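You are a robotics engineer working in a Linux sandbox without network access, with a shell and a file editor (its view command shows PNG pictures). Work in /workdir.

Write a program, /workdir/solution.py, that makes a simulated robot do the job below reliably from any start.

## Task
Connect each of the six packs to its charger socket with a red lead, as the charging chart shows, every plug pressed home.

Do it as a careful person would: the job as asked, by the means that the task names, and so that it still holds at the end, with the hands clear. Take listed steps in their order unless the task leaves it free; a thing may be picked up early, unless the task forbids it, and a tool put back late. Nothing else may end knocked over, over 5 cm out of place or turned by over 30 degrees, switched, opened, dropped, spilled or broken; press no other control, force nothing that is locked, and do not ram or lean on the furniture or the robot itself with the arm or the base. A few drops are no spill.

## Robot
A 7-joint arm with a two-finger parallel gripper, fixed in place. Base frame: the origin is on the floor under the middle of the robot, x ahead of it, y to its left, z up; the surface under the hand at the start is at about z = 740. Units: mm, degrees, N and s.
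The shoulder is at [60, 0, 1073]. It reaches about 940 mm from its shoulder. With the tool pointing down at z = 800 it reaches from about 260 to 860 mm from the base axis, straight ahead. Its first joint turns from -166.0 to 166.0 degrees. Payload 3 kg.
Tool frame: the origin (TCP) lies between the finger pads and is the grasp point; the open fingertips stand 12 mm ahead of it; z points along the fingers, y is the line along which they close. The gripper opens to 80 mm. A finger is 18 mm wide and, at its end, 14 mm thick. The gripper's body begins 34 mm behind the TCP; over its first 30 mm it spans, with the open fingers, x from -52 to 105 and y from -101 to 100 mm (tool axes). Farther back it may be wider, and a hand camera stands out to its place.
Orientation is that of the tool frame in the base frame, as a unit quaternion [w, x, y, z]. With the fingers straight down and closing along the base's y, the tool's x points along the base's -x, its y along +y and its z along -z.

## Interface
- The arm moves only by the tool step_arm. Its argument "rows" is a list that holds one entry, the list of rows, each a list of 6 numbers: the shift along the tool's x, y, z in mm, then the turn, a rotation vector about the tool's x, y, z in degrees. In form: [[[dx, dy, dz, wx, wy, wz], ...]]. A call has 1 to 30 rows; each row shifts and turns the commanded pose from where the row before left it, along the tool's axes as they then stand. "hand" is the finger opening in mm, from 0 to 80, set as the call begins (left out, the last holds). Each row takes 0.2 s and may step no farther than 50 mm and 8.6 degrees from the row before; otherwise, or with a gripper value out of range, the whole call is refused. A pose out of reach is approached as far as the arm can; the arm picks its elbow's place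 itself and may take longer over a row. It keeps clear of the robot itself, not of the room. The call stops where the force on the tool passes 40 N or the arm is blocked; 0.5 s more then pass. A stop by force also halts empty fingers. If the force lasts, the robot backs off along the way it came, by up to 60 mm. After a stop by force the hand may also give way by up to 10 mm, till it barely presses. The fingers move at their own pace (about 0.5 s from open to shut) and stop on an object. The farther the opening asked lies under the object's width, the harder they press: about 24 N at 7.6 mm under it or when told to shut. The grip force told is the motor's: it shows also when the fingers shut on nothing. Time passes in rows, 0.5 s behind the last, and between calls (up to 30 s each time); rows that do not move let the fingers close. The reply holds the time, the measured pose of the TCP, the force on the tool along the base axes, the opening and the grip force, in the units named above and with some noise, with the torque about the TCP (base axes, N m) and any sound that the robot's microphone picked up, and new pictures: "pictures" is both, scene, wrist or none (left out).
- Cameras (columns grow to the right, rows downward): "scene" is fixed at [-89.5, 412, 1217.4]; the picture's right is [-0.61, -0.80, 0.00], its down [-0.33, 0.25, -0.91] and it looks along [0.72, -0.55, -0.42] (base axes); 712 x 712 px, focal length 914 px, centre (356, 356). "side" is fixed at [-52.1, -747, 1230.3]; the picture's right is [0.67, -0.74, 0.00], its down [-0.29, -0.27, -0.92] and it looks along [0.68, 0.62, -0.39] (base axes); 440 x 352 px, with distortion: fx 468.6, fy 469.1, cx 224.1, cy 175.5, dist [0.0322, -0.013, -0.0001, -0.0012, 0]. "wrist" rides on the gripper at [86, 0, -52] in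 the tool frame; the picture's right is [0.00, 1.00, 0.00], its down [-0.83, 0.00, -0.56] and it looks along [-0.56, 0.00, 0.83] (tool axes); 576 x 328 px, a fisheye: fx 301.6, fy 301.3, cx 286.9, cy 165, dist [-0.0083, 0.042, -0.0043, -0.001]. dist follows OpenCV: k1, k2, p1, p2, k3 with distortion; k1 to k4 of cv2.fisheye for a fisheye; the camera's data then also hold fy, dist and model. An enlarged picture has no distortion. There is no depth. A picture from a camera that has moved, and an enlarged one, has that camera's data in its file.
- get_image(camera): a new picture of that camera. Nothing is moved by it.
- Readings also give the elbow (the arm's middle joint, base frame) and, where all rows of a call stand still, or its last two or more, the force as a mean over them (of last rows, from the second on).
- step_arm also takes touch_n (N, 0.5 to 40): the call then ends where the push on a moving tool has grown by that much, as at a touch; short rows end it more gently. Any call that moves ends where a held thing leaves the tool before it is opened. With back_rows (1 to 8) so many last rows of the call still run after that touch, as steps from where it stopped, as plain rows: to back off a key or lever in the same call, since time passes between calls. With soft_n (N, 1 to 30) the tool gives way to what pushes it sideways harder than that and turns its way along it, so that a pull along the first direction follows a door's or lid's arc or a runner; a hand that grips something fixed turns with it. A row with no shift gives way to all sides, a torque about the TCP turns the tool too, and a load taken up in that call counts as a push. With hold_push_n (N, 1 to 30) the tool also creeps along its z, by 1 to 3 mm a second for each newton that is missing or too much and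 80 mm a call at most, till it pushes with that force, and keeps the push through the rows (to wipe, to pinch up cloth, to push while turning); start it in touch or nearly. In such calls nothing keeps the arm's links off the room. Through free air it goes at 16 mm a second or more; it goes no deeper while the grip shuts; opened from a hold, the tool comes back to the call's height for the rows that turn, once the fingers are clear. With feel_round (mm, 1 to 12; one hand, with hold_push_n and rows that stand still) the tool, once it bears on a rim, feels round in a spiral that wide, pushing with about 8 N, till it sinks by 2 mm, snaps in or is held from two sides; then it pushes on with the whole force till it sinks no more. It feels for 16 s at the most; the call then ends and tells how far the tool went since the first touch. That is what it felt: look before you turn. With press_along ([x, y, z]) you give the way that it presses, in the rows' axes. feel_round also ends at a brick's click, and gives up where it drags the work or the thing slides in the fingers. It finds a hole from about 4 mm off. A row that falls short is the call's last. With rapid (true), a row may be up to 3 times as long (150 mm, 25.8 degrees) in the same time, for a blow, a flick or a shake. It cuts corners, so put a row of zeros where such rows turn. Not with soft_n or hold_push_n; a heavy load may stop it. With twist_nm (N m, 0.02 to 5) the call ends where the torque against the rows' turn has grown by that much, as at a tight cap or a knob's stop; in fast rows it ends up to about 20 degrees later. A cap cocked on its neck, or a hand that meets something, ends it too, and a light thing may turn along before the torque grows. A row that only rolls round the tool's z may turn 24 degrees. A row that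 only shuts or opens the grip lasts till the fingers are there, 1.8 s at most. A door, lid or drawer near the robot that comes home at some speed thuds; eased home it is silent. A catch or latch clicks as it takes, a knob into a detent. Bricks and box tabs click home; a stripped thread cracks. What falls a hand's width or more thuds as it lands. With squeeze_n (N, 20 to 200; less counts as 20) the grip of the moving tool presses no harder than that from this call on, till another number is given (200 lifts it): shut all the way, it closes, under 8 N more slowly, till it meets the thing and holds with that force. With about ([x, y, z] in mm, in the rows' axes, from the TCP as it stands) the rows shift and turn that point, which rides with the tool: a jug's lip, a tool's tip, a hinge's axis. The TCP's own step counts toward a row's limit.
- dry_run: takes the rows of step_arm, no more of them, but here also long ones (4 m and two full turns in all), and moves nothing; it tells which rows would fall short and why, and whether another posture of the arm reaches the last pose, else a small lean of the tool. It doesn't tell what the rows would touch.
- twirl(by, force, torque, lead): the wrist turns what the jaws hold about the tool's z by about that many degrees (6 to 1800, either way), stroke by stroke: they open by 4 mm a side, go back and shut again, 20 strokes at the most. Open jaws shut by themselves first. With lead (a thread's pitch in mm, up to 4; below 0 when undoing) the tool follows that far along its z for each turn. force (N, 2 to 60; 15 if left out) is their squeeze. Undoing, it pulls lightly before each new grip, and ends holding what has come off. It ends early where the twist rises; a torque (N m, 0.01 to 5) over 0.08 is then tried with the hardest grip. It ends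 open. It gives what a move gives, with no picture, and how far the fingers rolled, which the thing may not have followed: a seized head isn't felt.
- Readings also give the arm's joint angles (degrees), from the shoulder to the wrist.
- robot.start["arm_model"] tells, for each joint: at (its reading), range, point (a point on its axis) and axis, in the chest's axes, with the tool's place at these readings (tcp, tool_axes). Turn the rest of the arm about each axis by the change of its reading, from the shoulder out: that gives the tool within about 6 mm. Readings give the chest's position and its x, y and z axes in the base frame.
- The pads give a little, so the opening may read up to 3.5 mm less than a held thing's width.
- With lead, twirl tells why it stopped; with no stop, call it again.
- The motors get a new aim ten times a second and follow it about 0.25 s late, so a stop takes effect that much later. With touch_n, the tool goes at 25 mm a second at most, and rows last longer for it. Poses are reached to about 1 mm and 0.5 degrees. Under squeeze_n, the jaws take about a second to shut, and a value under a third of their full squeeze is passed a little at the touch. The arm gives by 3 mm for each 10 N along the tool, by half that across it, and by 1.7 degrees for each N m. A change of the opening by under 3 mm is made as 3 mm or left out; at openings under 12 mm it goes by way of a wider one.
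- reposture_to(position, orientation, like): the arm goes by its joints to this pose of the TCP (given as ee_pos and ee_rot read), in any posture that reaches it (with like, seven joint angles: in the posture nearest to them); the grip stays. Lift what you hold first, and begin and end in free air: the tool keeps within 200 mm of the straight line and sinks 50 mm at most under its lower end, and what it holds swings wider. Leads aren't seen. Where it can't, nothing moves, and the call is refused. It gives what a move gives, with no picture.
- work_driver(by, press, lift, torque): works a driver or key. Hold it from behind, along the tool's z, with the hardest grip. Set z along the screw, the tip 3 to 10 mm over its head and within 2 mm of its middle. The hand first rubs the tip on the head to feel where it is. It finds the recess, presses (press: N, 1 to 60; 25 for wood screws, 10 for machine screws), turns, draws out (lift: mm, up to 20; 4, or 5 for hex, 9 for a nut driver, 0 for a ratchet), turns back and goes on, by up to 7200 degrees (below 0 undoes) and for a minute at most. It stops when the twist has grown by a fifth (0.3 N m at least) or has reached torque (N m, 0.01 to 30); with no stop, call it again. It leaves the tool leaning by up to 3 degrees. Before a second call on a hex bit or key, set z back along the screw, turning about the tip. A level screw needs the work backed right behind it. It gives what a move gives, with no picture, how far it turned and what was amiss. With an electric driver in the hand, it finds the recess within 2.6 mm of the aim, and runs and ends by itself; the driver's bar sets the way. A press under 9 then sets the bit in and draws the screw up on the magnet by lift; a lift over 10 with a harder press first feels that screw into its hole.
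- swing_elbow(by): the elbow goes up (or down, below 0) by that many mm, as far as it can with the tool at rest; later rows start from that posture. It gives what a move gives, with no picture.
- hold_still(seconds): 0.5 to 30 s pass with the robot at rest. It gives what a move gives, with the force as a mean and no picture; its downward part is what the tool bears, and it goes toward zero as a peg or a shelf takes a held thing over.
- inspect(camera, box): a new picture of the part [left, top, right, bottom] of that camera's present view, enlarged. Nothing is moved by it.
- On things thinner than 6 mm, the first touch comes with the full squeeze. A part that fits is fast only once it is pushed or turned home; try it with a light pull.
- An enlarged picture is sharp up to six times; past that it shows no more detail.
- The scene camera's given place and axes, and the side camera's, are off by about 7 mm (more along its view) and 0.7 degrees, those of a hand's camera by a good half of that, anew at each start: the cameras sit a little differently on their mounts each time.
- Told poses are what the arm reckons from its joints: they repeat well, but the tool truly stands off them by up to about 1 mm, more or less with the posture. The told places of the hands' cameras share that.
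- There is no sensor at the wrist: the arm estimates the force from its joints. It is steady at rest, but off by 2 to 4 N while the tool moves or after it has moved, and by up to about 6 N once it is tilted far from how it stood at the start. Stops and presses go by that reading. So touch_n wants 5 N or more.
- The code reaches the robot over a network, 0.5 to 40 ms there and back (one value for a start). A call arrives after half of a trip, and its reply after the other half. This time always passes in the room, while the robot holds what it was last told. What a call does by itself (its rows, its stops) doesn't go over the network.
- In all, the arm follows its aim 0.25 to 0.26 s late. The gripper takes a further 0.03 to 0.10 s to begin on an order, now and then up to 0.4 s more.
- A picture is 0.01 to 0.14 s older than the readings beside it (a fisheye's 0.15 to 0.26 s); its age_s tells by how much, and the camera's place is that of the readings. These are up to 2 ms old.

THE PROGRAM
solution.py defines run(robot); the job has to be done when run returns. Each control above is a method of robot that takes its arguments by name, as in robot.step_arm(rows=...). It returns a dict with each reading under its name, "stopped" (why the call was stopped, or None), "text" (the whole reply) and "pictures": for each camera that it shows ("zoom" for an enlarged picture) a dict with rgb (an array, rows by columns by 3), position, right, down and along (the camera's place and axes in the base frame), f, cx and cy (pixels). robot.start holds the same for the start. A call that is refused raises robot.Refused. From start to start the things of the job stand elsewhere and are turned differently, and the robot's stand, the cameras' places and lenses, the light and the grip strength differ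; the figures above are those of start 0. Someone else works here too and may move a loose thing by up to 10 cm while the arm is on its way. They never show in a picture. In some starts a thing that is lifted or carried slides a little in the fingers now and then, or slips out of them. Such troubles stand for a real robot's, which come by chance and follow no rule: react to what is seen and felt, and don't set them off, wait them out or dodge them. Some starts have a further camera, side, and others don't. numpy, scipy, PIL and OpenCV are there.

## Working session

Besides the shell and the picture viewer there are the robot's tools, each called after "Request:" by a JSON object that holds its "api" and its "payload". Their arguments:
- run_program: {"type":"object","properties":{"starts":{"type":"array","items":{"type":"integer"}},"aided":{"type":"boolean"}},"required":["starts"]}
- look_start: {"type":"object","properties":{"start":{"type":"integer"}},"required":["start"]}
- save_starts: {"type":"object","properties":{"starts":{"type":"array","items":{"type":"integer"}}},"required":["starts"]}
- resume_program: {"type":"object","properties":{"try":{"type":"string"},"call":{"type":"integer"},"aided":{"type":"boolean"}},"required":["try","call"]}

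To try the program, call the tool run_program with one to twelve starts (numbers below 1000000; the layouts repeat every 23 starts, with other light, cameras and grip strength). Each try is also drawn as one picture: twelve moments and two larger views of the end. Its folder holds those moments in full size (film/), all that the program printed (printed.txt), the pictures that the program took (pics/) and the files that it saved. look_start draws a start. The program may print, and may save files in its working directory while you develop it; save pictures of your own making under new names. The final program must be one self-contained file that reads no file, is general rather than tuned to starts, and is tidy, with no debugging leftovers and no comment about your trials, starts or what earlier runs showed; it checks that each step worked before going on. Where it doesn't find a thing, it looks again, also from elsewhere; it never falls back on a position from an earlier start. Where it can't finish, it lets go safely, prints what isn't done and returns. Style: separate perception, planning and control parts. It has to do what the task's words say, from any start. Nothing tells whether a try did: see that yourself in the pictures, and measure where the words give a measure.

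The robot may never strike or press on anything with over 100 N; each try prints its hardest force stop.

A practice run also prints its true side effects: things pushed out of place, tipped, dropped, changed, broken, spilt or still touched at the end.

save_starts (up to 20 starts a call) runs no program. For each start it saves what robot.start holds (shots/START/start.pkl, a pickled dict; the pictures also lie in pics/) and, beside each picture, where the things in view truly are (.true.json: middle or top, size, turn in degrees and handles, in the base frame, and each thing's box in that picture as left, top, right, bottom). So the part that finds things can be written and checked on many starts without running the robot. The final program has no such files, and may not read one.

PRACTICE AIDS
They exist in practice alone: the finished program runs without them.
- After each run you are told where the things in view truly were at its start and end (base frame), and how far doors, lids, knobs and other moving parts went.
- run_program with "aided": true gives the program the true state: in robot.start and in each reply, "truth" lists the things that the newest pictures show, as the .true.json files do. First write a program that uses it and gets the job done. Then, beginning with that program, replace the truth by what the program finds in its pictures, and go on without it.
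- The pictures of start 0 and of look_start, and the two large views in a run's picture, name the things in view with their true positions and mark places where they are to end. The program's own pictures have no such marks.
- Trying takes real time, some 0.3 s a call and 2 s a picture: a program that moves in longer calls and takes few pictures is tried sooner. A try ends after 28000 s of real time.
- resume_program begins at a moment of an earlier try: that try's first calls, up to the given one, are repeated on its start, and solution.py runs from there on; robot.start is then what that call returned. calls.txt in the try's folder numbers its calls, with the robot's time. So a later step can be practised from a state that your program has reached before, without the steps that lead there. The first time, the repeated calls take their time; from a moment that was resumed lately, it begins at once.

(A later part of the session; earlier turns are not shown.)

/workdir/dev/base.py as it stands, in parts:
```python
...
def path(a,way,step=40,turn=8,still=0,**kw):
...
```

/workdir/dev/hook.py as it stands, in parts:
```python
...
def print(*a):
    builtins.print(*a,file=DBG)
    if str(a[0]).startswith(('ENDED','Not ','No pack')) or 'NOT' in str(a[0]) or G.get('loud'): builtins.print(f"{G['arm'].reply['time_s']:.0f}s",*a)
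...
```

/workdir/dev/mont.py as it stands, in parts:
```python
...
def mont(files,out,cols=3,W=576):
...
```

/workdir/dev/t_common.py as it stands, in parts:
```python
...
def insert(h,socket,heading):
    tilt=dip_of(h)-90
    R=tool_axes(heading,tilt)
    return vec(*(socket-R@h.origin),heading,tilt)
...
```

Request:
{"api": "run_program", "payload": {"starts": [207,209,211,212,213,214,215,216,218,220,223,226]}}

```text
start 207: the program ran to its end; ended at 1367 s after 939 calls; force stops 1, the hardest at 40 N; side effects: none; picture: runs/061_start207/film.png
truly, at the start (base frame, mm): charging lead middle [659.0, 33.0, 754.0]; yellow plug middle [756.0, 3.0, 745.0], turned -104.0 degrees; yellow plug middle [556.0, 52.0, 745.0], turned -104.0 degrees; charging lead middle [640.0, 85.0, 743.0]; yellow plug middle [741.0, 65.0, 745.0], turned -101.0 degrees; yellow plug middle [539.0, 104.0, 745.0], turned -101.0 degrees; charging lead middle [550.0, 155.0, 743.0]; yellow plug middle [652.0, 168.0, 745.0], turned -83.0 degrees; yellow plug middle [448.0, 143.0, 745.0], turned -83.0 degrees; charging lead middle [697.0, -328.0, 744.0]; yellow plug middle [799.0, -319.0, 745.0], turned -85.0 degrees; yellow plug middle [594.0, -336.0, 745.0], turned -85.0 degrees; charging lead middle [562.0, -371.0, 743.0]; yellow plug middle [659.0, -405.0, 745.0], turned -109.0 degrees; yellow plug middle [465.0, -337.0, 745.0], turned -109.0 degrees; charging lead middle [629.0, -461.0, 743.0]
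truly, at the end (base frame, mm): charging lead middle [589.0, -150.0, 826.0]; yellow plug middle [519.0, -118.0, 784.0], turned -179.0 degrees; yellow plug middle [617.0, -217.0, 802.0], turned 0.0 degrees; charging lead middle [582.0, -59.0, 830.0]; yellow plug middle [616.0, -118.0, 802.0], turned -179.0 degrees; yellow plug middle [519.0, -18.0, 784.0], turned 1.0 degrees; charging lead middle [569.0, -57.0, 841.0]; yellow plug middle [616.0, -19.0, 802.0], turned 0.0 degrees; yellow plug middle [519.0, -68.0, 784.0], turned 0.0 degrees; charging lead middle [566.0, -235.0, 843.0]; yellow plug middle [616.0, -268.0, 802.0], turned -179.0 degrees; yellow plug middle [519.0, -218.0, 784.0], turned -179.0 degrees; charging lead middle [583.0, -127.0, 826.0]; yellow plug middle [616.0, -68.0, 802.0], turned 0.0 degrees; yellow plug middle [519.0, -168.0, 784.0], turned 179.0 degrees; charging lead middle [581.0, -227.0, 832.0]
Not yet: the arm was stopped on its way (it fell short).
Pack 1 from the left, charger socket 3: connected.
Pack 2 from the left, charger socket 1: connected.
Pack 3 from the left, charger socket 5: connected.
Pack 4 from the left, charger socket 2: connected.
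Pack 5 from the left, charger socket 6: connected.
Pack 6 from the left, charger socket 4: connected.

start 209: the program ran to its end; ended at 1352 s after 912 calls; force stops 1, the hardest at 40 N; side effects: none; picture: runs/061_start209/film.png
truly, at the start (base frame, mm): charging lead middle [659.0, 98.0, 743.0]; yellow plug middle [762.0, 89.0, 745.0], turned -95.0 degrees; yellow plug middle [557.0, 106.0, 745.0], turned -95.0 degrees; charging lead middle [676.0, 155.0, 743.0]; yellow plug middle [779.0, 153.0, 745.0], turned -91.0 degrees; yellow plug middle [573.0, 157.0, 745.0], turned -91.0 degrees; charging lead middle [538.0, 191.0, 743.0]; yellow plug middle [638.0, 166.0, 745.0], turned -104.0 degrees; yellow plug middle [438.0, 216.0, 745.0], turned -104.0 degrees; charging lead middle [675.0, -265.0, 747.0]; yellow plug middle [764.0, -230.0, 745.0], turned -75.0 degrees; yellow plug middle [564.0, -281.0, 745.0], turned -76.0 degrees; charging lead middle [697.0, -323.0, 743.0]; yellow plug middle [799.0, -309.0, 745.0], turned -82.0 degrees; yellow plug middle [595.0, -338.0, 745.0], turned -82.0 degrees; charging lead middle [567.0, -390.0, 743.0]
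truly, at the end (base frame, mm): charging lead middle [632.0, -112.0, 827.0]; yellow plug middle [667.0, -168.0, 802.0], turned -179.0 degrees; yellow plug middle [569.0, -68.0, 784.0], turned 1.0 degrees; charging lead middle [632.0, -9.0, 830.0]; yellow plug middle [666.0, -68.0, 802.0], turned -179.0 degrees; yellow plug middle [569.0, 32.0, 784.0], turned 1.0 degrees; charging lead middle [619.0, -4.0, 841.0]; yellow plug middle [569.0, -18.0, 784.0], turned -180.0 degrees; yellow plug middle [667.0, 32.0, 802.0], turned 179.0 degrees; charging lead middle [633.0, -175.0, 829.0]; yellow plug middle [569.0, -168.0, 784.0], turned 0.0 degrees; yellow plug middle [667.0, -219.0, 802.0], turned 0.0 degrees; charging lead middle [633.0, -78.0, 828.0]; yellow plug middle [569.0, -118.0, 784.0], turned -1.0 degrees; yellow plug middle [666.0, -18.0, 802.0], turned 180.0 degrees; charging lead middle [633.0, -178.0, 833.0]
Not yet: the arm was stopped on its way (it fell short).
Pack 1 from the left, charger socket 3: connected.
Pack 2 from the left, charger socket 1: connected.
Pack 3 from the left, charger socket 5: connected.
Pack 4 from the left, charger socket 2: connected.
Pack 5 from the left, charger socket 6: connected.
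Pack 6 from the left, charger socket 4: connected.

start 211: the program ran to its end; ended at 1359 s after 926 calls; force stops 3, the hardest at 40 N; side effects: none; picture: runs/061_start211/film.png
truly, at the start (base frame, mm): charging lead middle [650.0, 90.0, 743.0]; yellow plug middle [747.0, 75.0, 745.0], turned -93.0 degrees; yellow plug middle [542.0, 85.0, 745.0], turned -93.0 degrees; charging lead middle [674.0, 141.0, 743.0]; yellow plug middle [776.0, 135.0, 745.0], turned -93.0 degrees; yellow plug middle [571.0, 146.0, 745.0], turned -93.0 degrees; charging lead middle [692.0, 180.0, 743.0]; yellow plug middle [795.0, 172.0, 745.0], turned -94.0 degrees; yellow plug middle [589.0, 188.0, 745.0], turned -94.0 degrees; charging lead middle [632.0, -297.0, 745.0]; yellow plug middle [736.0, -313.0, 746.0], turned -102.0 degrees; yellow plug middle [530.0, -289.0, 745.0], turned -93.0 degrees; charging lead middle [674.0, -308.0, 744.0]; yellow plug middle [770.0, -338.0, 745.0], turned -104.0 degrees; yellow plug middle [579.0, -268.0, 750.0], turned -113.0 degrees; charging lead middle [650.0, -408.0, 743.0]
truly, at the end (base frame, mm): charging lead middle [626.0, -12.0, 826.0]; yellow plug middle [569.0, -18.0, 784.0], turned -180.0 degrees; yellow plug middle [667.0, 31.0, 802.0], turned 180.0 degrees; charging lead middle [633.0, -109.0, 828.0]; yellow plug middle [666.0, -168.0, 802.0], turned -179.0 degrees; yellow plug middle [569.0, -68.0, 784.0], turned 1.0 degrees; charging lead middle [633.0, -10.0, 830.0]; yellow plug middle [667.0, -68.0, 802.0], turned -180.0 degrees; yellow plug middle [569.0, 32.0, 784.0], turned 0.0 degrees; charging lead middle [632.0, -77.0, 826.0]; yellow plug middle [569.0, -118.0, 784.0],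 turned 0.0 degrees; yellow plug middle [667.0, -19.0, 802.0], turned 179.0 degrees; charging lead middle [630.0, -178.0, 833.0]; yellow plug middle [667.0, -118.0, 802.0], turned 0.0 degrees; yellow plug middle [569.0, -218.0, 784.0], turned 179.0 degrees; charging lead middle [617.0, -182.0, 843.0]
Pack 1 from the left, charger socket 3: connected.
Pack 2 from the left, charger socket 1: connected.
Pack 3 from the left, charger socket 5: connected.
Pack 4 from the left, charger socket 2: connected.
Pack 5 from the left, charger socket 6: connected.
Pack 6 from the left, charger socket 4: connected.

start 212: the program ran to its end; ended at 1410 s after 975 calls; force stops 0; side effects: none; picture: runs/061_start212/film.png
truly, at the start (base frame, mm): charging lead middle [591.0, 157.0, 743.0]; yellow plug middle [694.0, 150.0, 745.0], turned -94.0 degrees; yellow plug middle [488.0, 163.0, 745.0], turned -94.0 degrees; charging lead middle [655.0, 230.0, 743.0]; yellow plug middle [744.0, 291.0, 745.0], turned -61.0 degrees; yellow plug middle [565.0, 190.0, 745.0], turned -61.0 degrees; charging lead middle [548.0, 244.0, 743.0]; yellow plug middle [647.0, 270.0, 745.0], turned -75.0 degrees; yellow plug middle [448.0, 218.0, 745.0], turned -75.0 degrees; charging lead middle [613.0, -236.0, 745.0]; yellow plug middle [708.0, -218.0, 745.0], turned -89.0 degrees; yellow plug middle [502.0, -225.0, 745.0], turned -88.0 degrees; charging lead middle [688.0, -264.0, 744.0]; yellow plug middle [791.0, -271.0, 745.0], turned -93.0 degrees; yellow plug middle [585.0, -257.0, 746.0], turned -94.0 degrees; charging lead middle [601.0, -357.0, 743.0]
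truly, at the end (base frame, mm): charging lead middle [582.0, -62.0, 825.0]; yellow plug middle [616.0, -118.0, 802.0], turned -179.0 degrees; yellow plug middle [519.0, -18.0, 784.0], turned 1.0 degrees; charging lead middle [576.0, 38.0, 831.0]; yellow plug middle [617.0, 82.0, 802.0], turned 0.0 degrees; yellow plug middle [519.0, 31.0, 784.0], turned 0.0 degrees; charging lead middle [575.0, 42.0, 838.0]; yellow plug middle [617.0, -18.0, 802.0], turned -180.0 degrees; yellow plug middle [519.0, 82.0, 784.0], turned 1.0 degrees; charging lead middle [572.0, -24.0, 834.0]; yellow plug middle [519.0, -68.0, 784.0], turned -2.0 degrees; yellow plug middle [616.0, 31.0, 802.0], turned 180.0 degrees; charging lead middle [579.0, -128.0, 834.0]; yellow plug middle [519.0, -168.0, 784.0], turned 0.0 degrees; yellow plug middle [616.0, -69.0, 802.0], turned 180.0 degrees; charging lead middle [567.0, -134.0, 843.0]
Not yet: the plug has slipped out of the fingers.
Pack 1 from the left, charger socket 3: connected.
Pack 2 from the left, charger socket 1: connected.
Pack 3 from the left, charger socket 5: connected.
Pack 4 from the left, charger socket 2: connected.
Pack 5 from the left, charger socket 6: connected.
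Pack 6 from the left, charger socket 4: connected.

start 213: the program ran to its end; ended at 1210 s after 835 calls; force stops 0; side effects: none; picture: runs/061_start213/film.png
truly, at the start (base frame, mm): charging lead middle [592.0, 192.0, 743.0]; yellow plug middle [691.0, 178.0, 745.0], turned -94.0 degrees; yellow plug middle [485.0, 192.0, 745.0], turned -94.0 degrees; charging lead middle [599.0, 235.0, 743.0]; yellow plug middle [702.0, 242.0, 745.0], turned -86.0 degrees; yellow plug middle [497.0, 228.0, 745.0], turned -86.0 degrees; charging lead middle [713.0, 334.0, 743.0]; yellow plug middle [814.0, 354.0, 745.0], turned -79.0 degrees; yellow plug middle [612.0, 314.0, 745.0], turned -79.0 degrees; charging lead middle [562.0, -214.0, 744.0]; yellow plug middle [665.0, -230.0, 749.0], turned -102.0 degrees; yellow plug middle [459.0, -208.0, 745.0], turned -92.0 degrees; charging lead middle [624.0, -232.0, 744.0]; yellow plug middle [727.0, -217.0, 745.0], turned -83.0 degrees; yellow plug middle [520.0, -245.0, 746.0], turned -84.0 degrees; charging lead middle [616.0, -324.0, 743.0]
truly, at the end (base frame, mm): charging lead middle [581.0, -14.0, 826.0]; yellow plug middle [616.0, -68.0, 802.0], turned -179.0 degrees; yellow plug middle [519.0, 32.0, 784.0], turned 1.0 degrees; charging lead middle [580.0, 91.0, 834.0]; yellow plug middle [616.0, 32.0, 802.0], turned -179.0 degrees; yellow plug middle [519.0, 132.0, 784.0], turned 1.0 degrees; charging lead middle [567.0, 98.0, 843.0]; yellow plug middle [616.0, 132.0, 802.0], turned 0.0 degrees; yellow plug middle [519.0, 82.0, 784.0], turned 0.0 degrees; charging lead middle [583.0, 23.0, 827.0]; yellow plug middle [519.0, -18.0, 784.0], turned 0.0 degrees; yellow plug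 middle [616.0, 81.0, 802.0], turned 179.0 degrees; charging lead middle [579.0, -78.0, 835.0]; yellow plug middle [616.0, -18.0, 802.0], turned 0.0 degrees; yellow plug middle [519.0, -118.0, 784.0], turned 179.0 degrees; charging lead middle [567.0, -85.0, 844.0]
Pack 1 from the left, charger socket 3: connected.
Pack 2 from the left, charger socket 1: connected.
Pack 3 from the left, charger socket 5: connected.
Pack 4 from the left, charger socket 2: connected.
Pack 5 from the left, charger socket 6: connected.
Pack 6 from the left, charger socket 4: connected.

start 214: the program ran to its end; ended at 1279 s after 894 calls; force stops 0; side effects: none; picture: runs/061_start214/film.png
truly, at the start (base frame, mm): charging lead middle [692.0, 189.0, 744.0]; yellow plug middle [793.0, 170.0, 745.0], turned -100.0 degrees; yellow plug middle [590.0, 205.0, 745.0], turned -100.0 degrees; charging lead middle [614.0, 277.0, 743.0]; yellow plug middle [716.0, 268.0, 745.0], turned -95.0 degrees; yellow plug middle [511.0, 286.0, 745.0], turned -95.0 degrees; charging lead middle [692.0, 332.0, 743.0]; yellow plug middle [794.0, 320.0, 745.0], turned -97.0 degrees; yellow plug middle [590.0, 344.0, 745.0], turned -97.0 degrees; charging lead middle [671.0, -182.0, 743.0]; yellow plug middle [773.0, -168.0, 745.0], turned -82.0 degrees; yellow plug middle [569.0, -195.0, 745.0], turned -82.0 degrees; charging lead middle [749.0, -282.0, 743.0]; yellow plug middle [849.0, -260.0, 745.0], turned -78.0 degrees; yellow plug middle [648.0, -304.0, 745.0], turned -78.0 degrees; charging lead middle [619.0, -290.0, 743.0]
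truly, at the end (base frame, mm): charging lead middle [632.0, -10.0, 825.0]; yellow plug middle [569.0, 32.0, 784.0], turned -179.0 degrees; yellow plug middle [666.0, -68.0, 802.0], turned 0.0 degrees; charging lead middle [630.0, 91.0, 834.0]; yellow plug middle [667.0, 32.0, 802.0], turned -179.0 degrees; yellow plug middle [569.0, 132.0, 784.0], turned 1.0 degrees; charging lead middle [618.0, 97.0, 843.0]; yellow plug middle [667.0, 132.0, 802.0], turned 0.0 degrees; yellow plug middle [569.0, 82.0, 784.0], turned 0.0 degrees; charging lead middle [634.0, 22.0, 828.0]; yellow plug middle [569.0, -18.0, 784.0], turned -1.0 degrees; yellow plug middle [667.0, 82.0, 802.0], turned -180.0 degrees; charging lead middle [619.0, -84.0, 844.0]; yellow plug middle [569.0, -68.0, 784.0], turned 0.0 degrees; yellow plug middle [667.0, -118.0, 802.0], turned 1.0 degrees; charging lead middle [630.0, -78.0, 834.0]
Pack 1 from the left, charger socket 3: connected.
Pack 2 from the left, charger socket 1: connected.
Pack 3 from the left, charger socket 5: connected.
Pack 4 from the left, charger socket 2: connected.
Pack 5 from the left, charger socket 6: connected.
Pack 6 from the left, charger socket 4: connected.

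start 215: the program ran to its end; ended at 1507 s after 1032 calls; force stops 3, the hardest at 40 N; side effects: none; picture: runs/061_start215/film.png
truly, at the start (base frame, mm): charging lead middle [612.0, 87.0, 743.0]; yellow plug middle [707.0, 67.0, 745.0], turned -93.0 degrees; yellow plug middle [501.0, 80.0, 745.0], turned -93.0 degrees; charging lead middle [624.0, 141.0, 743.0]; yellow plug middle [727.0, 145.0, 745.0], turned -88.0 degrees; yellow plug middle [521.0, 137.0, 745.0], turned -88.0 degrees; charging lead middle [486.0, 179.0, 743.0]; yellow plug middle [588.0, 167.0, 745.0], turned -97.0 degrees; yellow plug middle [384.0, 192.0, 745.0], turned -97.0 degrees; charging lead middle [675.0, -265.0, 744.0]; yellow plug middle [769.0, -234.0, 745.0], turned -82.0 degrees; yellow plug middle [564.0, -261.0, 745.0], turned -82.0 degrees; charging lead middle [677.0, -298.0, 743.0]; yellow plug middle [779.0, -282.0, 745.0], turned -81.0 degrees; yellow plug middle [575.0, -315.0, 745.0], turned -81.0 degrees; charging lead middle [604.0, -363.0, 743.0]
truly, at the end (base frame, mm): charging lead middle [586.0, -107.0, 823.0]; yellow plug middle [519.0, -68.0, 784.0], turned 180.0 degrees; yellow plug middle [617.0, -168.0, 802.0], turned 0.0 degrees; charging lead middle [578.0, -12.0, 836.0]; yellow plug middle [617.0, -68.0, 802.0], turned -179.0 degrees; yellow plug middle [519.0, 32.0, 784.0], turned 1.0 degrees; charging lead middle [568.0, -3.0, 842.0]; yellow plug middle [616.0, 32.0, 802.0], turned 0.0 degrees; yellow plug middle [519.0, -18.0, 784.0], turned 0.0 degrees; charging lead middle [573.0, -63.0, 830.0]; yellow plug middle [519.0, -118.0, 784.0], turned 0.0 degrees; yellow plug middle [616.0, -18.0, 802.0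], turned -180.0 degrees; charging lead middle [566.0, -183.0, 842.0]; yellow plug middle [519.0, -168.0, 784.0], turned 1.0 degrees; yellow plug middle [617.0, -218.0, 802.0], turned 0.0 degrees; charging lead middle [581.0, -178.0, 827.0]
Not yet: the fingers came down on something.
Not yet: the fingers did not shut on what they were meant to.
Pack 1 from the left, charger socket 3: connected.
Pack 2 from the left, charger socket 1: connected.
Pack 3 from the left, charger socket 5: connected.
Pack 4 from the left, charger socket 2: connected.
Pack 5 from the left, charger socket 6: connected.
Pack 6 from the left, charger socket 4: connected.

start 216: the program ran to its end; ended at 1270 s after 874 calls; force stops 0; side effects: none; picture: runs/061_start216/film.png
truly, at the start (base frame, mm): charging lead middle [748.0, 78.0, 743.0]; yellow plug middle [855.0, 42.0, 745.0], turned -105.0 degrees; yellow plug middle [656.0, 97.0, 745.0], turned -104.0 degrees; charging lead middle [646.0, 146.0, 743.0]; yellow plug middle [745.0, 176.0, 745.0], turned -74.0 degrees; yellow plug middle [548.0, 115.0, 745.0], turned -72.0 degrees; charging lead middle [812.0, 195.0, 743.0]; yellow plug middle [905.0, 153.0, 745.0], turned -115.0 degrees; yellow plug middle [717.0, 235.0, 745.0], turned -112.0 degrees; charging lead middle [780.0, -275.0, 744.0]; yellow plug middle [873.0, -239.0, 745.0], turned -83.0 degrees; yellow plug middle [668.0, -263.0, 745.0], turned -83.0 degrees; charging lead middle [747.0, -342.0, 743.0]; yellow plug middle [850.0, -341.0, 745.0], turned -90.0 degrees; yellow plug middle [644.0, -342.0, 745.0], turned -90.0 degrees; charging lead middle [745.0, -395.0, 743.0]
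truly, at the end (base frame, mm): charging lead middle [675.0, -18.0, 837.0]; yellow plug middle [619.0, 32.0, 784.0], turned -179.0 degrees; yellow plug middle [716.0, -68.0, 802.0], turned -1.0 degrees; charging lead middle [684.0, -109.0, 826.0]; yellow plug middle [716.0, -168.0, 802.0], turned -179.0 degrees; yellow plug middle [619.0, -68.0, 784.0], turned 1.0 degrees; charging lead middle [669.0, -4.0, 842.0]; yellow plug middle [716.0, 32.0, 802.0], turned -1.0 degrees; yellow plug middle [619.0, -18.0, 784.0], turned 0.0 degrees; charging lead middle [665.0, -200.0, 822.0]; yellow plug middle [619.0, -168.0, 784.0], turned 0.0 degrees; yellow plug middle [716.0, -218.0, 802.0], turned 180.0 degrees; charging lead middle [690.0, -79.0, 828.0]; yellow plug middle [619.0, -118.0, 784.0], turned 0.0 degrees; yellow plug middle [717.0, -19.0, 802.0], turned 180.0 degrees; charging lead middle [684.0, -183.0, 830.0]
Pack 1 from the left, charger socket 3: connected.
Pack 2 from the left, charger socket 1: connected.
Pack 3 from the left, charger socket 5: connected.
Pack 4 from the left, charger socket 2: connected.
Pack 5 from the left, charger socket 6: connected.
Pack 6 from the left, charger socket 4: connected.

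start 218: the program ran to its end; ended at 1325 s after 935 calls; force stops 1, the hardest at 47 N; side effects: none; picture: runs/061_start218/film.png
truly, at the start (base frame, mm): charging lead middle [698.0, 170.0, 746.0]; yellow plug middle [786.0, 124.0, 745.0], turned -107.0 degrees; yellow plug middle [589.0, 185.0, 745.0], turned -107.0 degrees; charging lead middle [603.0, 273.0, 743.0]; yellow plug middle [706.0, 284.0, 745.0], turned -84.0 degrees; yellow plug middle [501.0, 262.0, 745.0], turned -84.0 degrees; charging lead middle [707.0, 336.0, 743.0]; yellow plug middle [809.0, 345.0, 745.0], turned -85.0 degrees; yellow plug middle [604.0, 328.0, 745.0], turned -85.0 degrees; charging lead middle [603.0, -201.0, 744.0]; yellow plug middle [706.0, -188.0, 746.0], turned -83.0 degrees; yellow plug middle [500.0, -213.0, 745.0], turned -84.0 degrees; charging lead middle [663.0, -227.0, 744.0]; yellow plug middle [766.0, -232.0, 745.0], turned -92.0 degrees; yellow plug middle [559.0, -217.0, 746.0], turned -97.0 degrees; charging lead middle [638.0, -289.0, 743.0]
truly, at the end (base frame, mm): charging lead middle [609.0, 90.0, 833.0]; yellow plug middle [569.0, 132.0, 784.0], turned -179.0 degrees; yellow plug middle [666.0, 32.0, 802.0], turned 0.0 degrees; charging lead middle [632.0, -11.0, 827.0]; yellow plug middle [666.0, -68.0, 802.0], turned -179.0 degrees; yellow plug middle [569.0, 32.0, 784.0], turned 1.0 degrees; charging lead middle [613.0, 108.0, 844.0]; yellow plug middle [667.0, 132.0, 803.0], turned 0.0 degrees; yellow plug middle [569.0, 82.0, 784.0], turned 0.0 degrees; charging lead middle [632.0, 25.0, 828.0]; yellow plug middle [569.0, -18.0, 784.0], turned -1.0 degrees; yellow plug middle [667.0, 82.0, 802.0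], turned 179.0 degrees; charging lead middle [629.0, -77.0, 835.0]; yellow plug middle [666.0, -18.0, 802.0], turned 0.0 degrees; yellow plug middle [569.0, -118.0, 784.0], turned 180.0 degrees; charging lead middle [618.0, -84.0, 843.0]
Not yet: the plug would not stand upright in the fingers.
Not yet: a place that has to be looked at is out of reach.
Pack 1 from the left, charger socket 3: connected.
Pack 2 from the left, charger socket 1: connected.
Pack 3 from the left, charger socket 5: connected.
Pack 4 from the left, charger socket 2: connected.
Pack 5 from the left, charger socket 6: connected.
Pack 6 from the left, charger socket 4: connected.

start 220: the program ran to its end; ended at 1370 s after 918 calls; force stops 0; side effects: none; picture: runs/061_start220/film.png
truly, at the start (base frame, mm): charging lead middle [330.0, 556.0, 743.0]; yellow plug middle [401.0, 630.0, 745.0], turned -44.0 degrees; yellow plug middle [259.0, 481.0, 745.0], turned -44.0 degrees; charging lead middle [327.0, 681.0, 757.0]; yellow plug middle [426.0, 711.0, 745.0], turned -71.0 degrees; yellow plug middle [228.0, 648.0, 746.0], turned -73.0 degrees; charging lead middle [252.0, 650.0, 743.0]; yellow plug middle [340.0, 704.0, 745.0], turned -58.0 degrees; yellow plug middle [164.0, 596.0, 745.0], turned -58.0 degrees; charging lead middle [615.0, 233.0, 745.0]; yellow plug middle [673.0, 319.0, 746.0], turned -33.0 degrees; yellow plug middle [555.0, 149.0, 745.0], turned -37.0 degrees; charging lead middle [665.0, 260.0, 745.0]; yellow plug middle [734.0, 339.0, 745.0], turned -44.0 degrees; yellow plug middle [603.0, 178.0, 746.0], turned -36.0 degrees; charging lead middle [748.0, 242.0, 743.0]
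truly, at the end (base frame, mm): charging lead middle [491.0, 404.0, 825.0]; yellow plug middle [555.0, 388.0, 802.0], turned -135.0 degrees; yellow plug middle [415.0, 390.0, 784.0], turned 46.0 degrees; charging lead middle [409.0, 472.0, 844.0]; yellow plug middle [380.0, 425.0, 784.0], turned -135.0 degrees; yellow plug middle [413.0, 529.0, 802.0], turned -135.0 degrees; charging lead middle [536.0, 340.0, 841.0]; yellow plug middle [590.0, 353.0, 802.0], turned -134.0 degrees; yellow plug middle [486.0, 319.0, 784.0], turned -135.0 degrees; charging lead middle [467.0, 431.0, 825.0]; yellow plug middle [450.0, 355.0, 784.0], turned 45.0 degrees; yellow plug middle [449.0, 493.0, 802.0], turned -136.0 degrees; charging lead middle [418.0, 474.0, 834.0]; yellow plug middle [484.0, 459.0, 802.0], turned 45.0 degrees; yellow plug middle [345.0, 460.0, 784.0], turned -133.0 degrees; charging lead middle [535.0, 356.0, 833.0]
Pack 1 from the left, charger socket 3: connected.
Pack 2 from the left, charger socket 1: connected.
Pack 3 from the left, charger socket 5: connected.
Pack 4 from the left, charger socket 2: connected.
Pack 5 from the left, charger socket 6: connected.
Pack 6 from the left, charger socket 4: connected.

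start 223: the program ran to its end; ended at 1511 s after 1121 calls; force stops 0; side effects: none; picture: runs/061_start223/film.png
truly, at the start (base frame, mm): charging lead middle [326.0, 638.0, 746.0]; yellow plug middle [417.0, 664.0, 745.0], turned -62.0 degrees; yellow plug middle [236.0, 565.0, 745.0], turned -61.0 degrees; charging lead middle [259.0, 674.0, 743.0]; yellow plug middle [334.0, 745.0, 745.0], turned -46.0 degrees; yellow plug middle [185.0, 603.0, 745.0], turned -46.0 degrees; charging lead middle [178.0, 682.0, 743.0]; yellow plug middle [249.0, 756.0, 745.0], turned -44.0 degrees; yellow plug middle [107.0, 607.0, 745.0], turned -44.0 degrees; charging lead middle [605.0, 429.0, 753.0]; yellow plug middle [684.0, 504.0, 745.0], turned -43.0 degrees; yellow plug middle [544.0, 353.0, 745.0], turned -43.0 degrees; charging lead middle [600.0, 360.0, 743.0]; yellow plug middle [658.0, 443.0, 745.0], turned -37.0 degrees; yellow plug middle [535.0, 278.0, 745.0], turned -37.0 degrees; charging lead middle [643.0, 306.0, 743.0]
truly, at the end (base frame, mm): charging lead middle [350.0, 543.0, 836.0]; yellow plug middle [309.0, 496.0, 784.0], turned -135.0 degrees; yellow plug middle [343.0, 600.0, 802.0], turned -135.0 degrees; charging lead middle [417.0, 476.0, 828.0]; yellow plug middle [484.0, 459.0, 802.0], turned -134.0 degrees; yellow plug middle [345.0, 460.0, 784.0], turned 46.0 degrees; charging lead middle [346.0, 545.0, 836.0]; yellow plug middle [414.0, 529.0, 802.0], turned -134.0 degrees; yellow plug middle [274.0, 531.0, 784.0], turned 46.0 degrees; charging lead middle [369.0, 493.0, 824.0]; yellow plug middle [378.0, 564.0, 802.0], turned -135.0 degrees; yellow plug middle [380.0, 425.0, 784.0], turned -135.0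 degrees; charging lead middle [467.0, 427.0, 831.0]; yellow plug middle [451.0, 355.0, 784.0], turned 45.0 degrees; yellow plug middle [449.0, 494.0, 802.0], turned -135.0 degrees; charging lead middle [461.0, 413.0, 844.0]
Not yet: the fingers came down on something.
Pack 1 from the left, charger socket 3: connected.
Pack 2 from the left, charger socket 1: connected.
Pack 3 from the left, charger socket 5: connected.
Pack 4 from the left, charger socket 2: connected.
Pack 5 from the left, charger socket 6: connected.
Pack 6 from the left, charger socket 4: connected.

start 226: the program ran to its end; ended at 1307 s after 874 calls; force stops 1, the hardest at 40 N; side effects: none; picture: runs/061_start226/film.png
truly, at the start (base frame, mm): charging lead middle [638.0, 33.0, 743.0]; yellow plug middle [734.0, 3.0, 745.0], turned -100.0 degrees; yellow plug middle [531.0, 40.0, 745.0], turned -100.0 degrees; charging lead middle [552.0, 90.0, 743.0]; yellow plug middle [647.0, 125.0, 745.0], turned -68.0 degrees; yellow plug middle [457.0, 48.0, 745.0], turned -68.0 degrees; charging lead middle [689.0, 153.0, 754.0]; yellow plug middle [793.0, 154.0, 745.0], turned -92.0 degrees; yellow plug middle [587.0, 159.0, 745.0], turned -92.0 degrees; charging lead middle [610.0, -337.0, 743.0]; yellow plug middle [713.0, -355.0, 745.0], turned -119.0 degrees; yellow plug middle [501.0, -323.0, 745.0], turned -86.0 degrees; charging lead middle [631.0, -385.0, 743.0]; yellow plug middle [734.0, -390.0, 745.0], turned -93.0 degrees; yellow plug middle [528.0, -380.0, 745.0], turned -93.0 degrees; charging lead middle [619.0, -464.0, 743.0]
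truly, at the end (base frame, mm): charging lead middle [562.0, -64.0, 836.0]; yellow plug middle [519.0, -18.0, 784.0], turned -178.0 degrees; yellow plug middle [616.0, -118.0, 802.0], turned -1.0 degrees; charging lead middle [581.0, -164.0, 827.0]; yellow plug middle [617.0, -218.0, 802.0], turned -179.0 degrees; yellow plug middle [519.0, -118.0, 784.0], turned 1.0 degrees; charging lead middle [571.0, -58.0, 844.0]; yellow plug middle [617.0, -18.0, 802.0], turned 0.0 degrees; yellow plug middle [519.0, -68.0, 784.0], turned 0.0 degrees; charging lead middle [574.0, -219.0, 828.0]; yellow plug middle [519.0, -268.0, 784.0], turned 0.0 degrees; yellow plug middle [617.0, -168.0, 802.0], turned -180.0 degrees; charging lead middle [580.0, -123.0, 832.0]; yellow plug middle [519.0, -168.0, 784.0], turned 0.0 degrees; yellow plug middle [616.0, -67.0, 802.0], turned -180.0 degrees; charging lead middle [567.0, -235.0, 844.0]
Pack 1 from the left, charger socket 3: connected.
Pack 2 from the left, charger socket 1: connected.
Pack 3 from the left, charger socket 5: connected.
Pack 4 from the left, charger socket 2: connected.
Pack 5 from the left, charger socket 6: connected.
Pack 6 from the left, charger socket 4: connected.
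```

```bash
cd /workdir; md5sum solution.py; wc solution.py; ls runs | tail -20; ls runs/061_start207 runs/061_start207/film; ls runs/061_start207/pics | tail
```

```text
dd6f82b75abf4eb34a8ec2e17659fe91  solution.py
 2095 12194 96646 solution.py
059_start156
059_start158
059_start159
059_start160
060_start162
060_start164
060_start168
060_start181
061_start207
061_start209
061_start211
061_start212
061_start213
061_start214
061_start215
061_start216
061_start218
061_start220
061_start223
061_start226
runs/061_start207:
calls.txt
film
film.png
pics
printed.txt
solution.py

runs/061_start207/film:
00_0s.png
01_39s.png
02_90s.png
03_132s.png
04_225s.png
05_310s.png
06_478s.png
07_659s.png
08_815s.png
09_955s.png
10_1177s.png
11_1367s.png
986_zoom.json
986_zoom.png
989_zoom.json
989_zoom.png
992_zoom.json
992_zoom.png
995_zoom.json
995_zoom.png
998_zoom.json
998_zoom.png
```

```bash
cd /workdir; cat dev/mont.py; for s in 207 209; do ls runs/061_start$s/pics | sort -n | grep png | tail -8; done; python3 -c "
from PIL import Image
for f in ['runs/061_start207/film.png','runs/061_start207/film/11_1367s.png']: print(Image.open(f).size)"
```

```text
import sys,cv2,numpy as np
def mont(files,out,cols=3,W=576):
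    ims=[]
    for f in files:
        im=cv2.imread(f) if isinstance(f,str) else f
        s=W/im.shape[1]
        im=cv2.resize(im,None,fx=s,fy=s,interpolation=cv2.INTER_AREA if s<1 else cv2.INTER_CUBIC)
        if isinstance(f,str): cv2.putText(im,f.split('/')[-1][:-4],(3,14),0,.5,(0,0,255),1)
        ims.append(im)
    rows=[]
    for i in range(0,len(ims),cols):
        r=ims[i:i+cols];H=max(x.shape[0] for x in r)
        c=np.zeros((H,W*cols,3),np.uint8)
        for j,x in enumerate(r): c[:x.shape[0],j*W:j*W+x.shape[1]]=x[:,:W]
        rows.append(c)
    cv2.imwrite(out,np.vstack(rows))
if __name__=='__main__':
    mont(sys.argv[4:],sys.argv[1],int(sys.argv[2]),int(sys.argv[3]))
953_zoom.png
964_zoom.png
983_zoom.png
986_zoom.png
989_zoom.png
992_zoom.png
995_zoom.png
998_zoom.png
928_zoom.png
932_zoom.png
954_zoom.png
957_zoom.png
960_zoom.png
963_zoom.png
966_zoom.png
969_zoom.png
(1280, 1000)
(640, 400)
```

View /workdir/runs/061_start218/film.png

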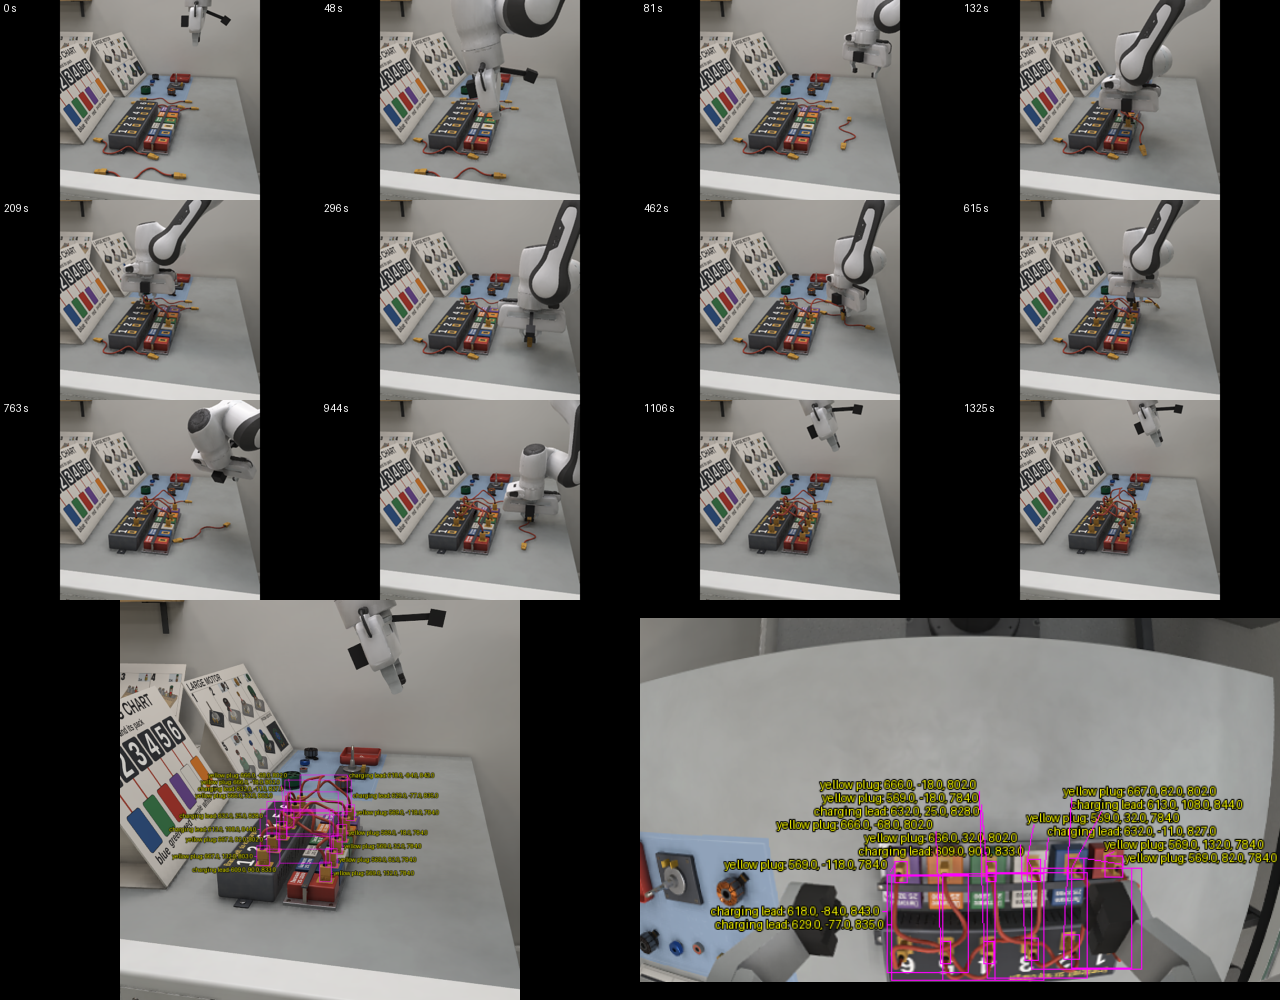

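```bash
cd /workdir; tail -25 runs/061_start218/calls.txt | cut -c1-150; cat runs/061_start218/printed.txt; ls runs/061_start218/pics | sort -n | grep png | tail -12; python3 - <<'E'
import glob,os,sys
sys.path.insert(0,'dev')
from mont import mont
fs=sorted(glob.glob('runs/061_start218/pics/*.png'),key=lambda f:int(os.path.basename(f).split('_')[0]))[-8:]
mont(fs,'/tmp/end218.png',4,400)
E
```

```text
911 1293.8 s step_arm
912 1295.1 s step_arm
913 1295.8 s step_arm
914 1299.3 s step_arm
915 1301.4 s reposture_to
916 1301.4 s dry_run
917 1305.4 s step_arm
918 1305.4 s inspect
919 1305.4 s dry_run
920 1307.3 s step_arm
921 1307.3 s inspect
922 1307.4 s dry_run
923 1310.9 s step_arm
924 1310.9 s inspect
925 1310.9 s dry_run
926 1312.8 s step_arm
927 1312.9 s inspect
928 1312.9 s dry_run
929 1316.4 s step_arm
930 1316.4 s inspect
931 1316.5 s dry_run
932 1318.4 s step_arm
933 1318.4 s inspect
934 1321.4 s step_arm
935 1324.8 s step_arm
Not yet: the plug would not stand upright in the fingers.
Not yet: a place that has to be looked at is out of reach.
Pack 1 from the left, charger socket 3: connected.
Pack 2 from the left, charger socket 1: connected.
Pack 3 from the left, charger socket 5: connected.
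Pack 4 from the left, charger socket 2: connected.
Pack 5 from the left, charger socket 6: connected.
Pack 6 from the left, charger socket 4: connected.
932_zoom.png
938_zoom.png
944_zoom.png
949_zoom.png
954_zoom.png
958_zoom.png
981_zoom.png
984_zoom.png
987_zoom.png
990_zoom.png
993_zoom.png
996_zoom.png
```

View /tmp/end218.png

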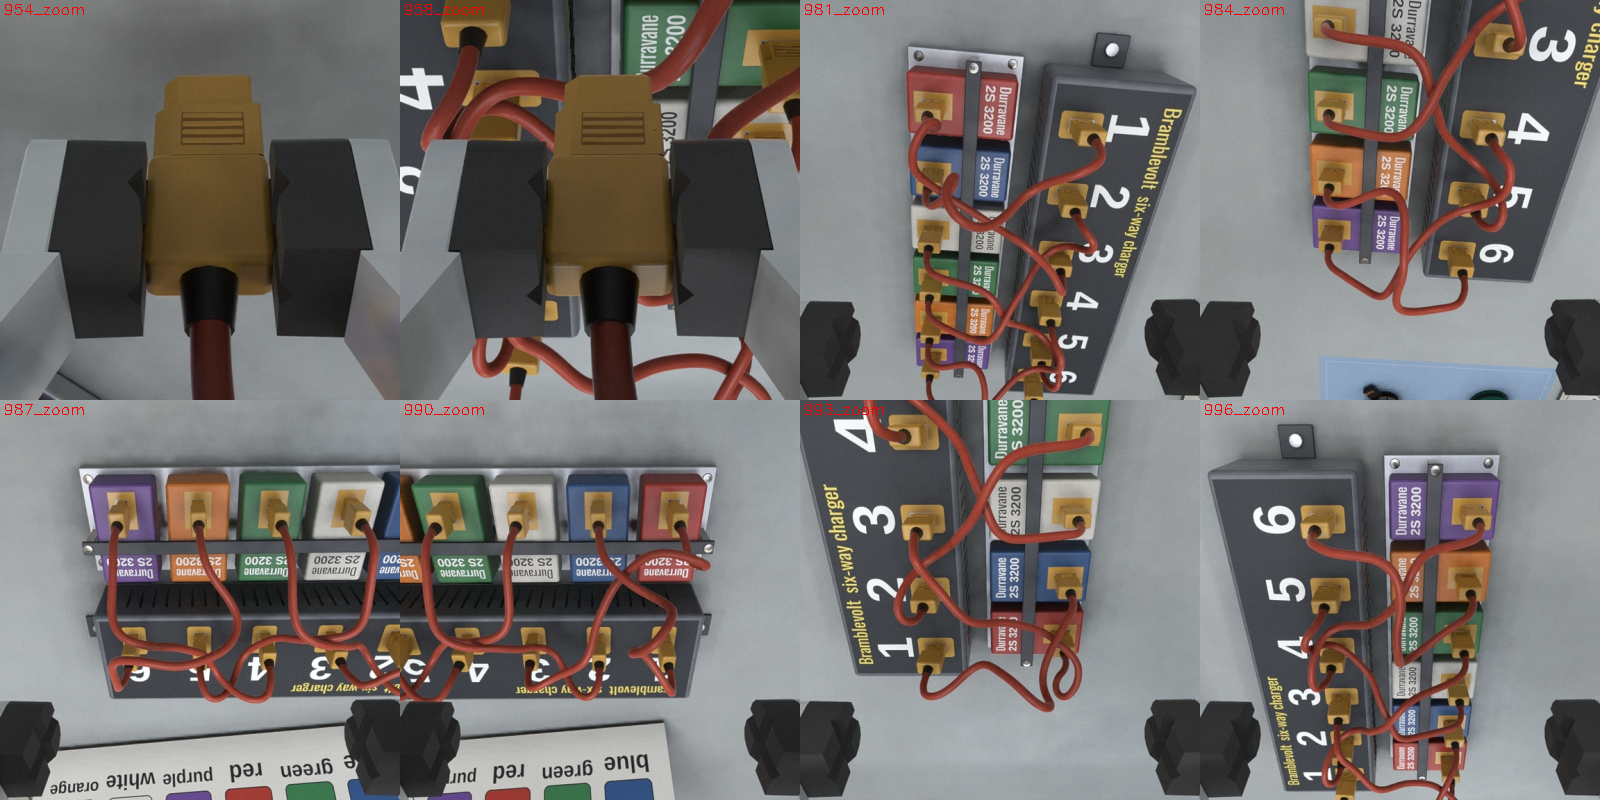

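```bash
cd /workdir; python3 - <<'E'
import glob,os,sys,cv2
sys.path.insert(0,'dev')
from mont import mont
ims=[]
for s in (207,209,211,212,213,214,215,216,220,223,226):
    fs=sorted(glob.glob(f'runs/061_start{s}/pics/*.png'),key=lambda f:int(os.path.basename(f).split('_')[0]))[-6:]
    for f in (fs[0],fs[-1]):
        im=cv2.imread(f); im=cv2.resize(im,(400,400),interpolation=cv2.INTER_AREA)
        cv2.putText(im,f'{s} '+os.path.basename(f)[:-9],(3,18),0,.6,(0,0,255),2); ims.append(im)
mont(ims[:12],'/tmp/endA.png',4,400); mont(ims[12:],'/tmp/endB.png',4,400)
E
grep -n "^def \|^class " solution.py | wc -l; grep -n -i "chart" solution.py | head -30
```

```text
151
1:"""Connect six battery packs to their charger sockets, as the charging chart shows.
38:# Lowest and highest corners of the packs, their strap, their plate, the charger, its feet and the chart.
709:# Perception: the chart
712:def chart_colours(view):
713:    """The colours of the chart's swatches for the sockets 1 to 6; None if they are not all seen.
1033:def next_pack(chart, packs, side=0):
1038:    return min(packs, key=lambda pack: (side_of(pack) == -side, abs(chart[pack] - 6 - pack) < 2, abs(pack - 2.4)))
1577:def read_chart(arm, site):
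1578:    """For each pack the socket that the chart gives it."""
1582:        swatches = chart_colours(arm.look(440))
1586:    raise Trouble("the chart could not be read")
2007:def begin_lead(arm, site, chart):
2010:    grasp, heading = take_loose_lead(arm, site, side_of(next_pack(chart, packs)))
2011:    plug_into_pack(arm, site, arm.tool.relative(grasp.plug), next_pack(chart, packs, trailing_side(heading)), heading)
2031:def advance(arm, site, chart, attempts):
2033:    half_done = [pack for pack, socket in enumerate(chart) if (pack in site.plugged) != (socket in site.plugged)]
2036:        return begin_lead(arm, site, chart)
2041:        return finish_lead(arm, site, pack, chart[pack], attempts[pack])
2042:    unplug(arm, site, pack if pack in site.plugged else chart[pack])
2058:def connect_all(arm, site, chart):
2064:                advance(arm, site, chart, attempts)
2074:def report(site, chart):
2075:    for pack, socket in enumerate(chart):
2089:        chart = read_chart(arm, site)
2093:    connect_all(arm, site, chart)
2095:    report(site, chart)
```

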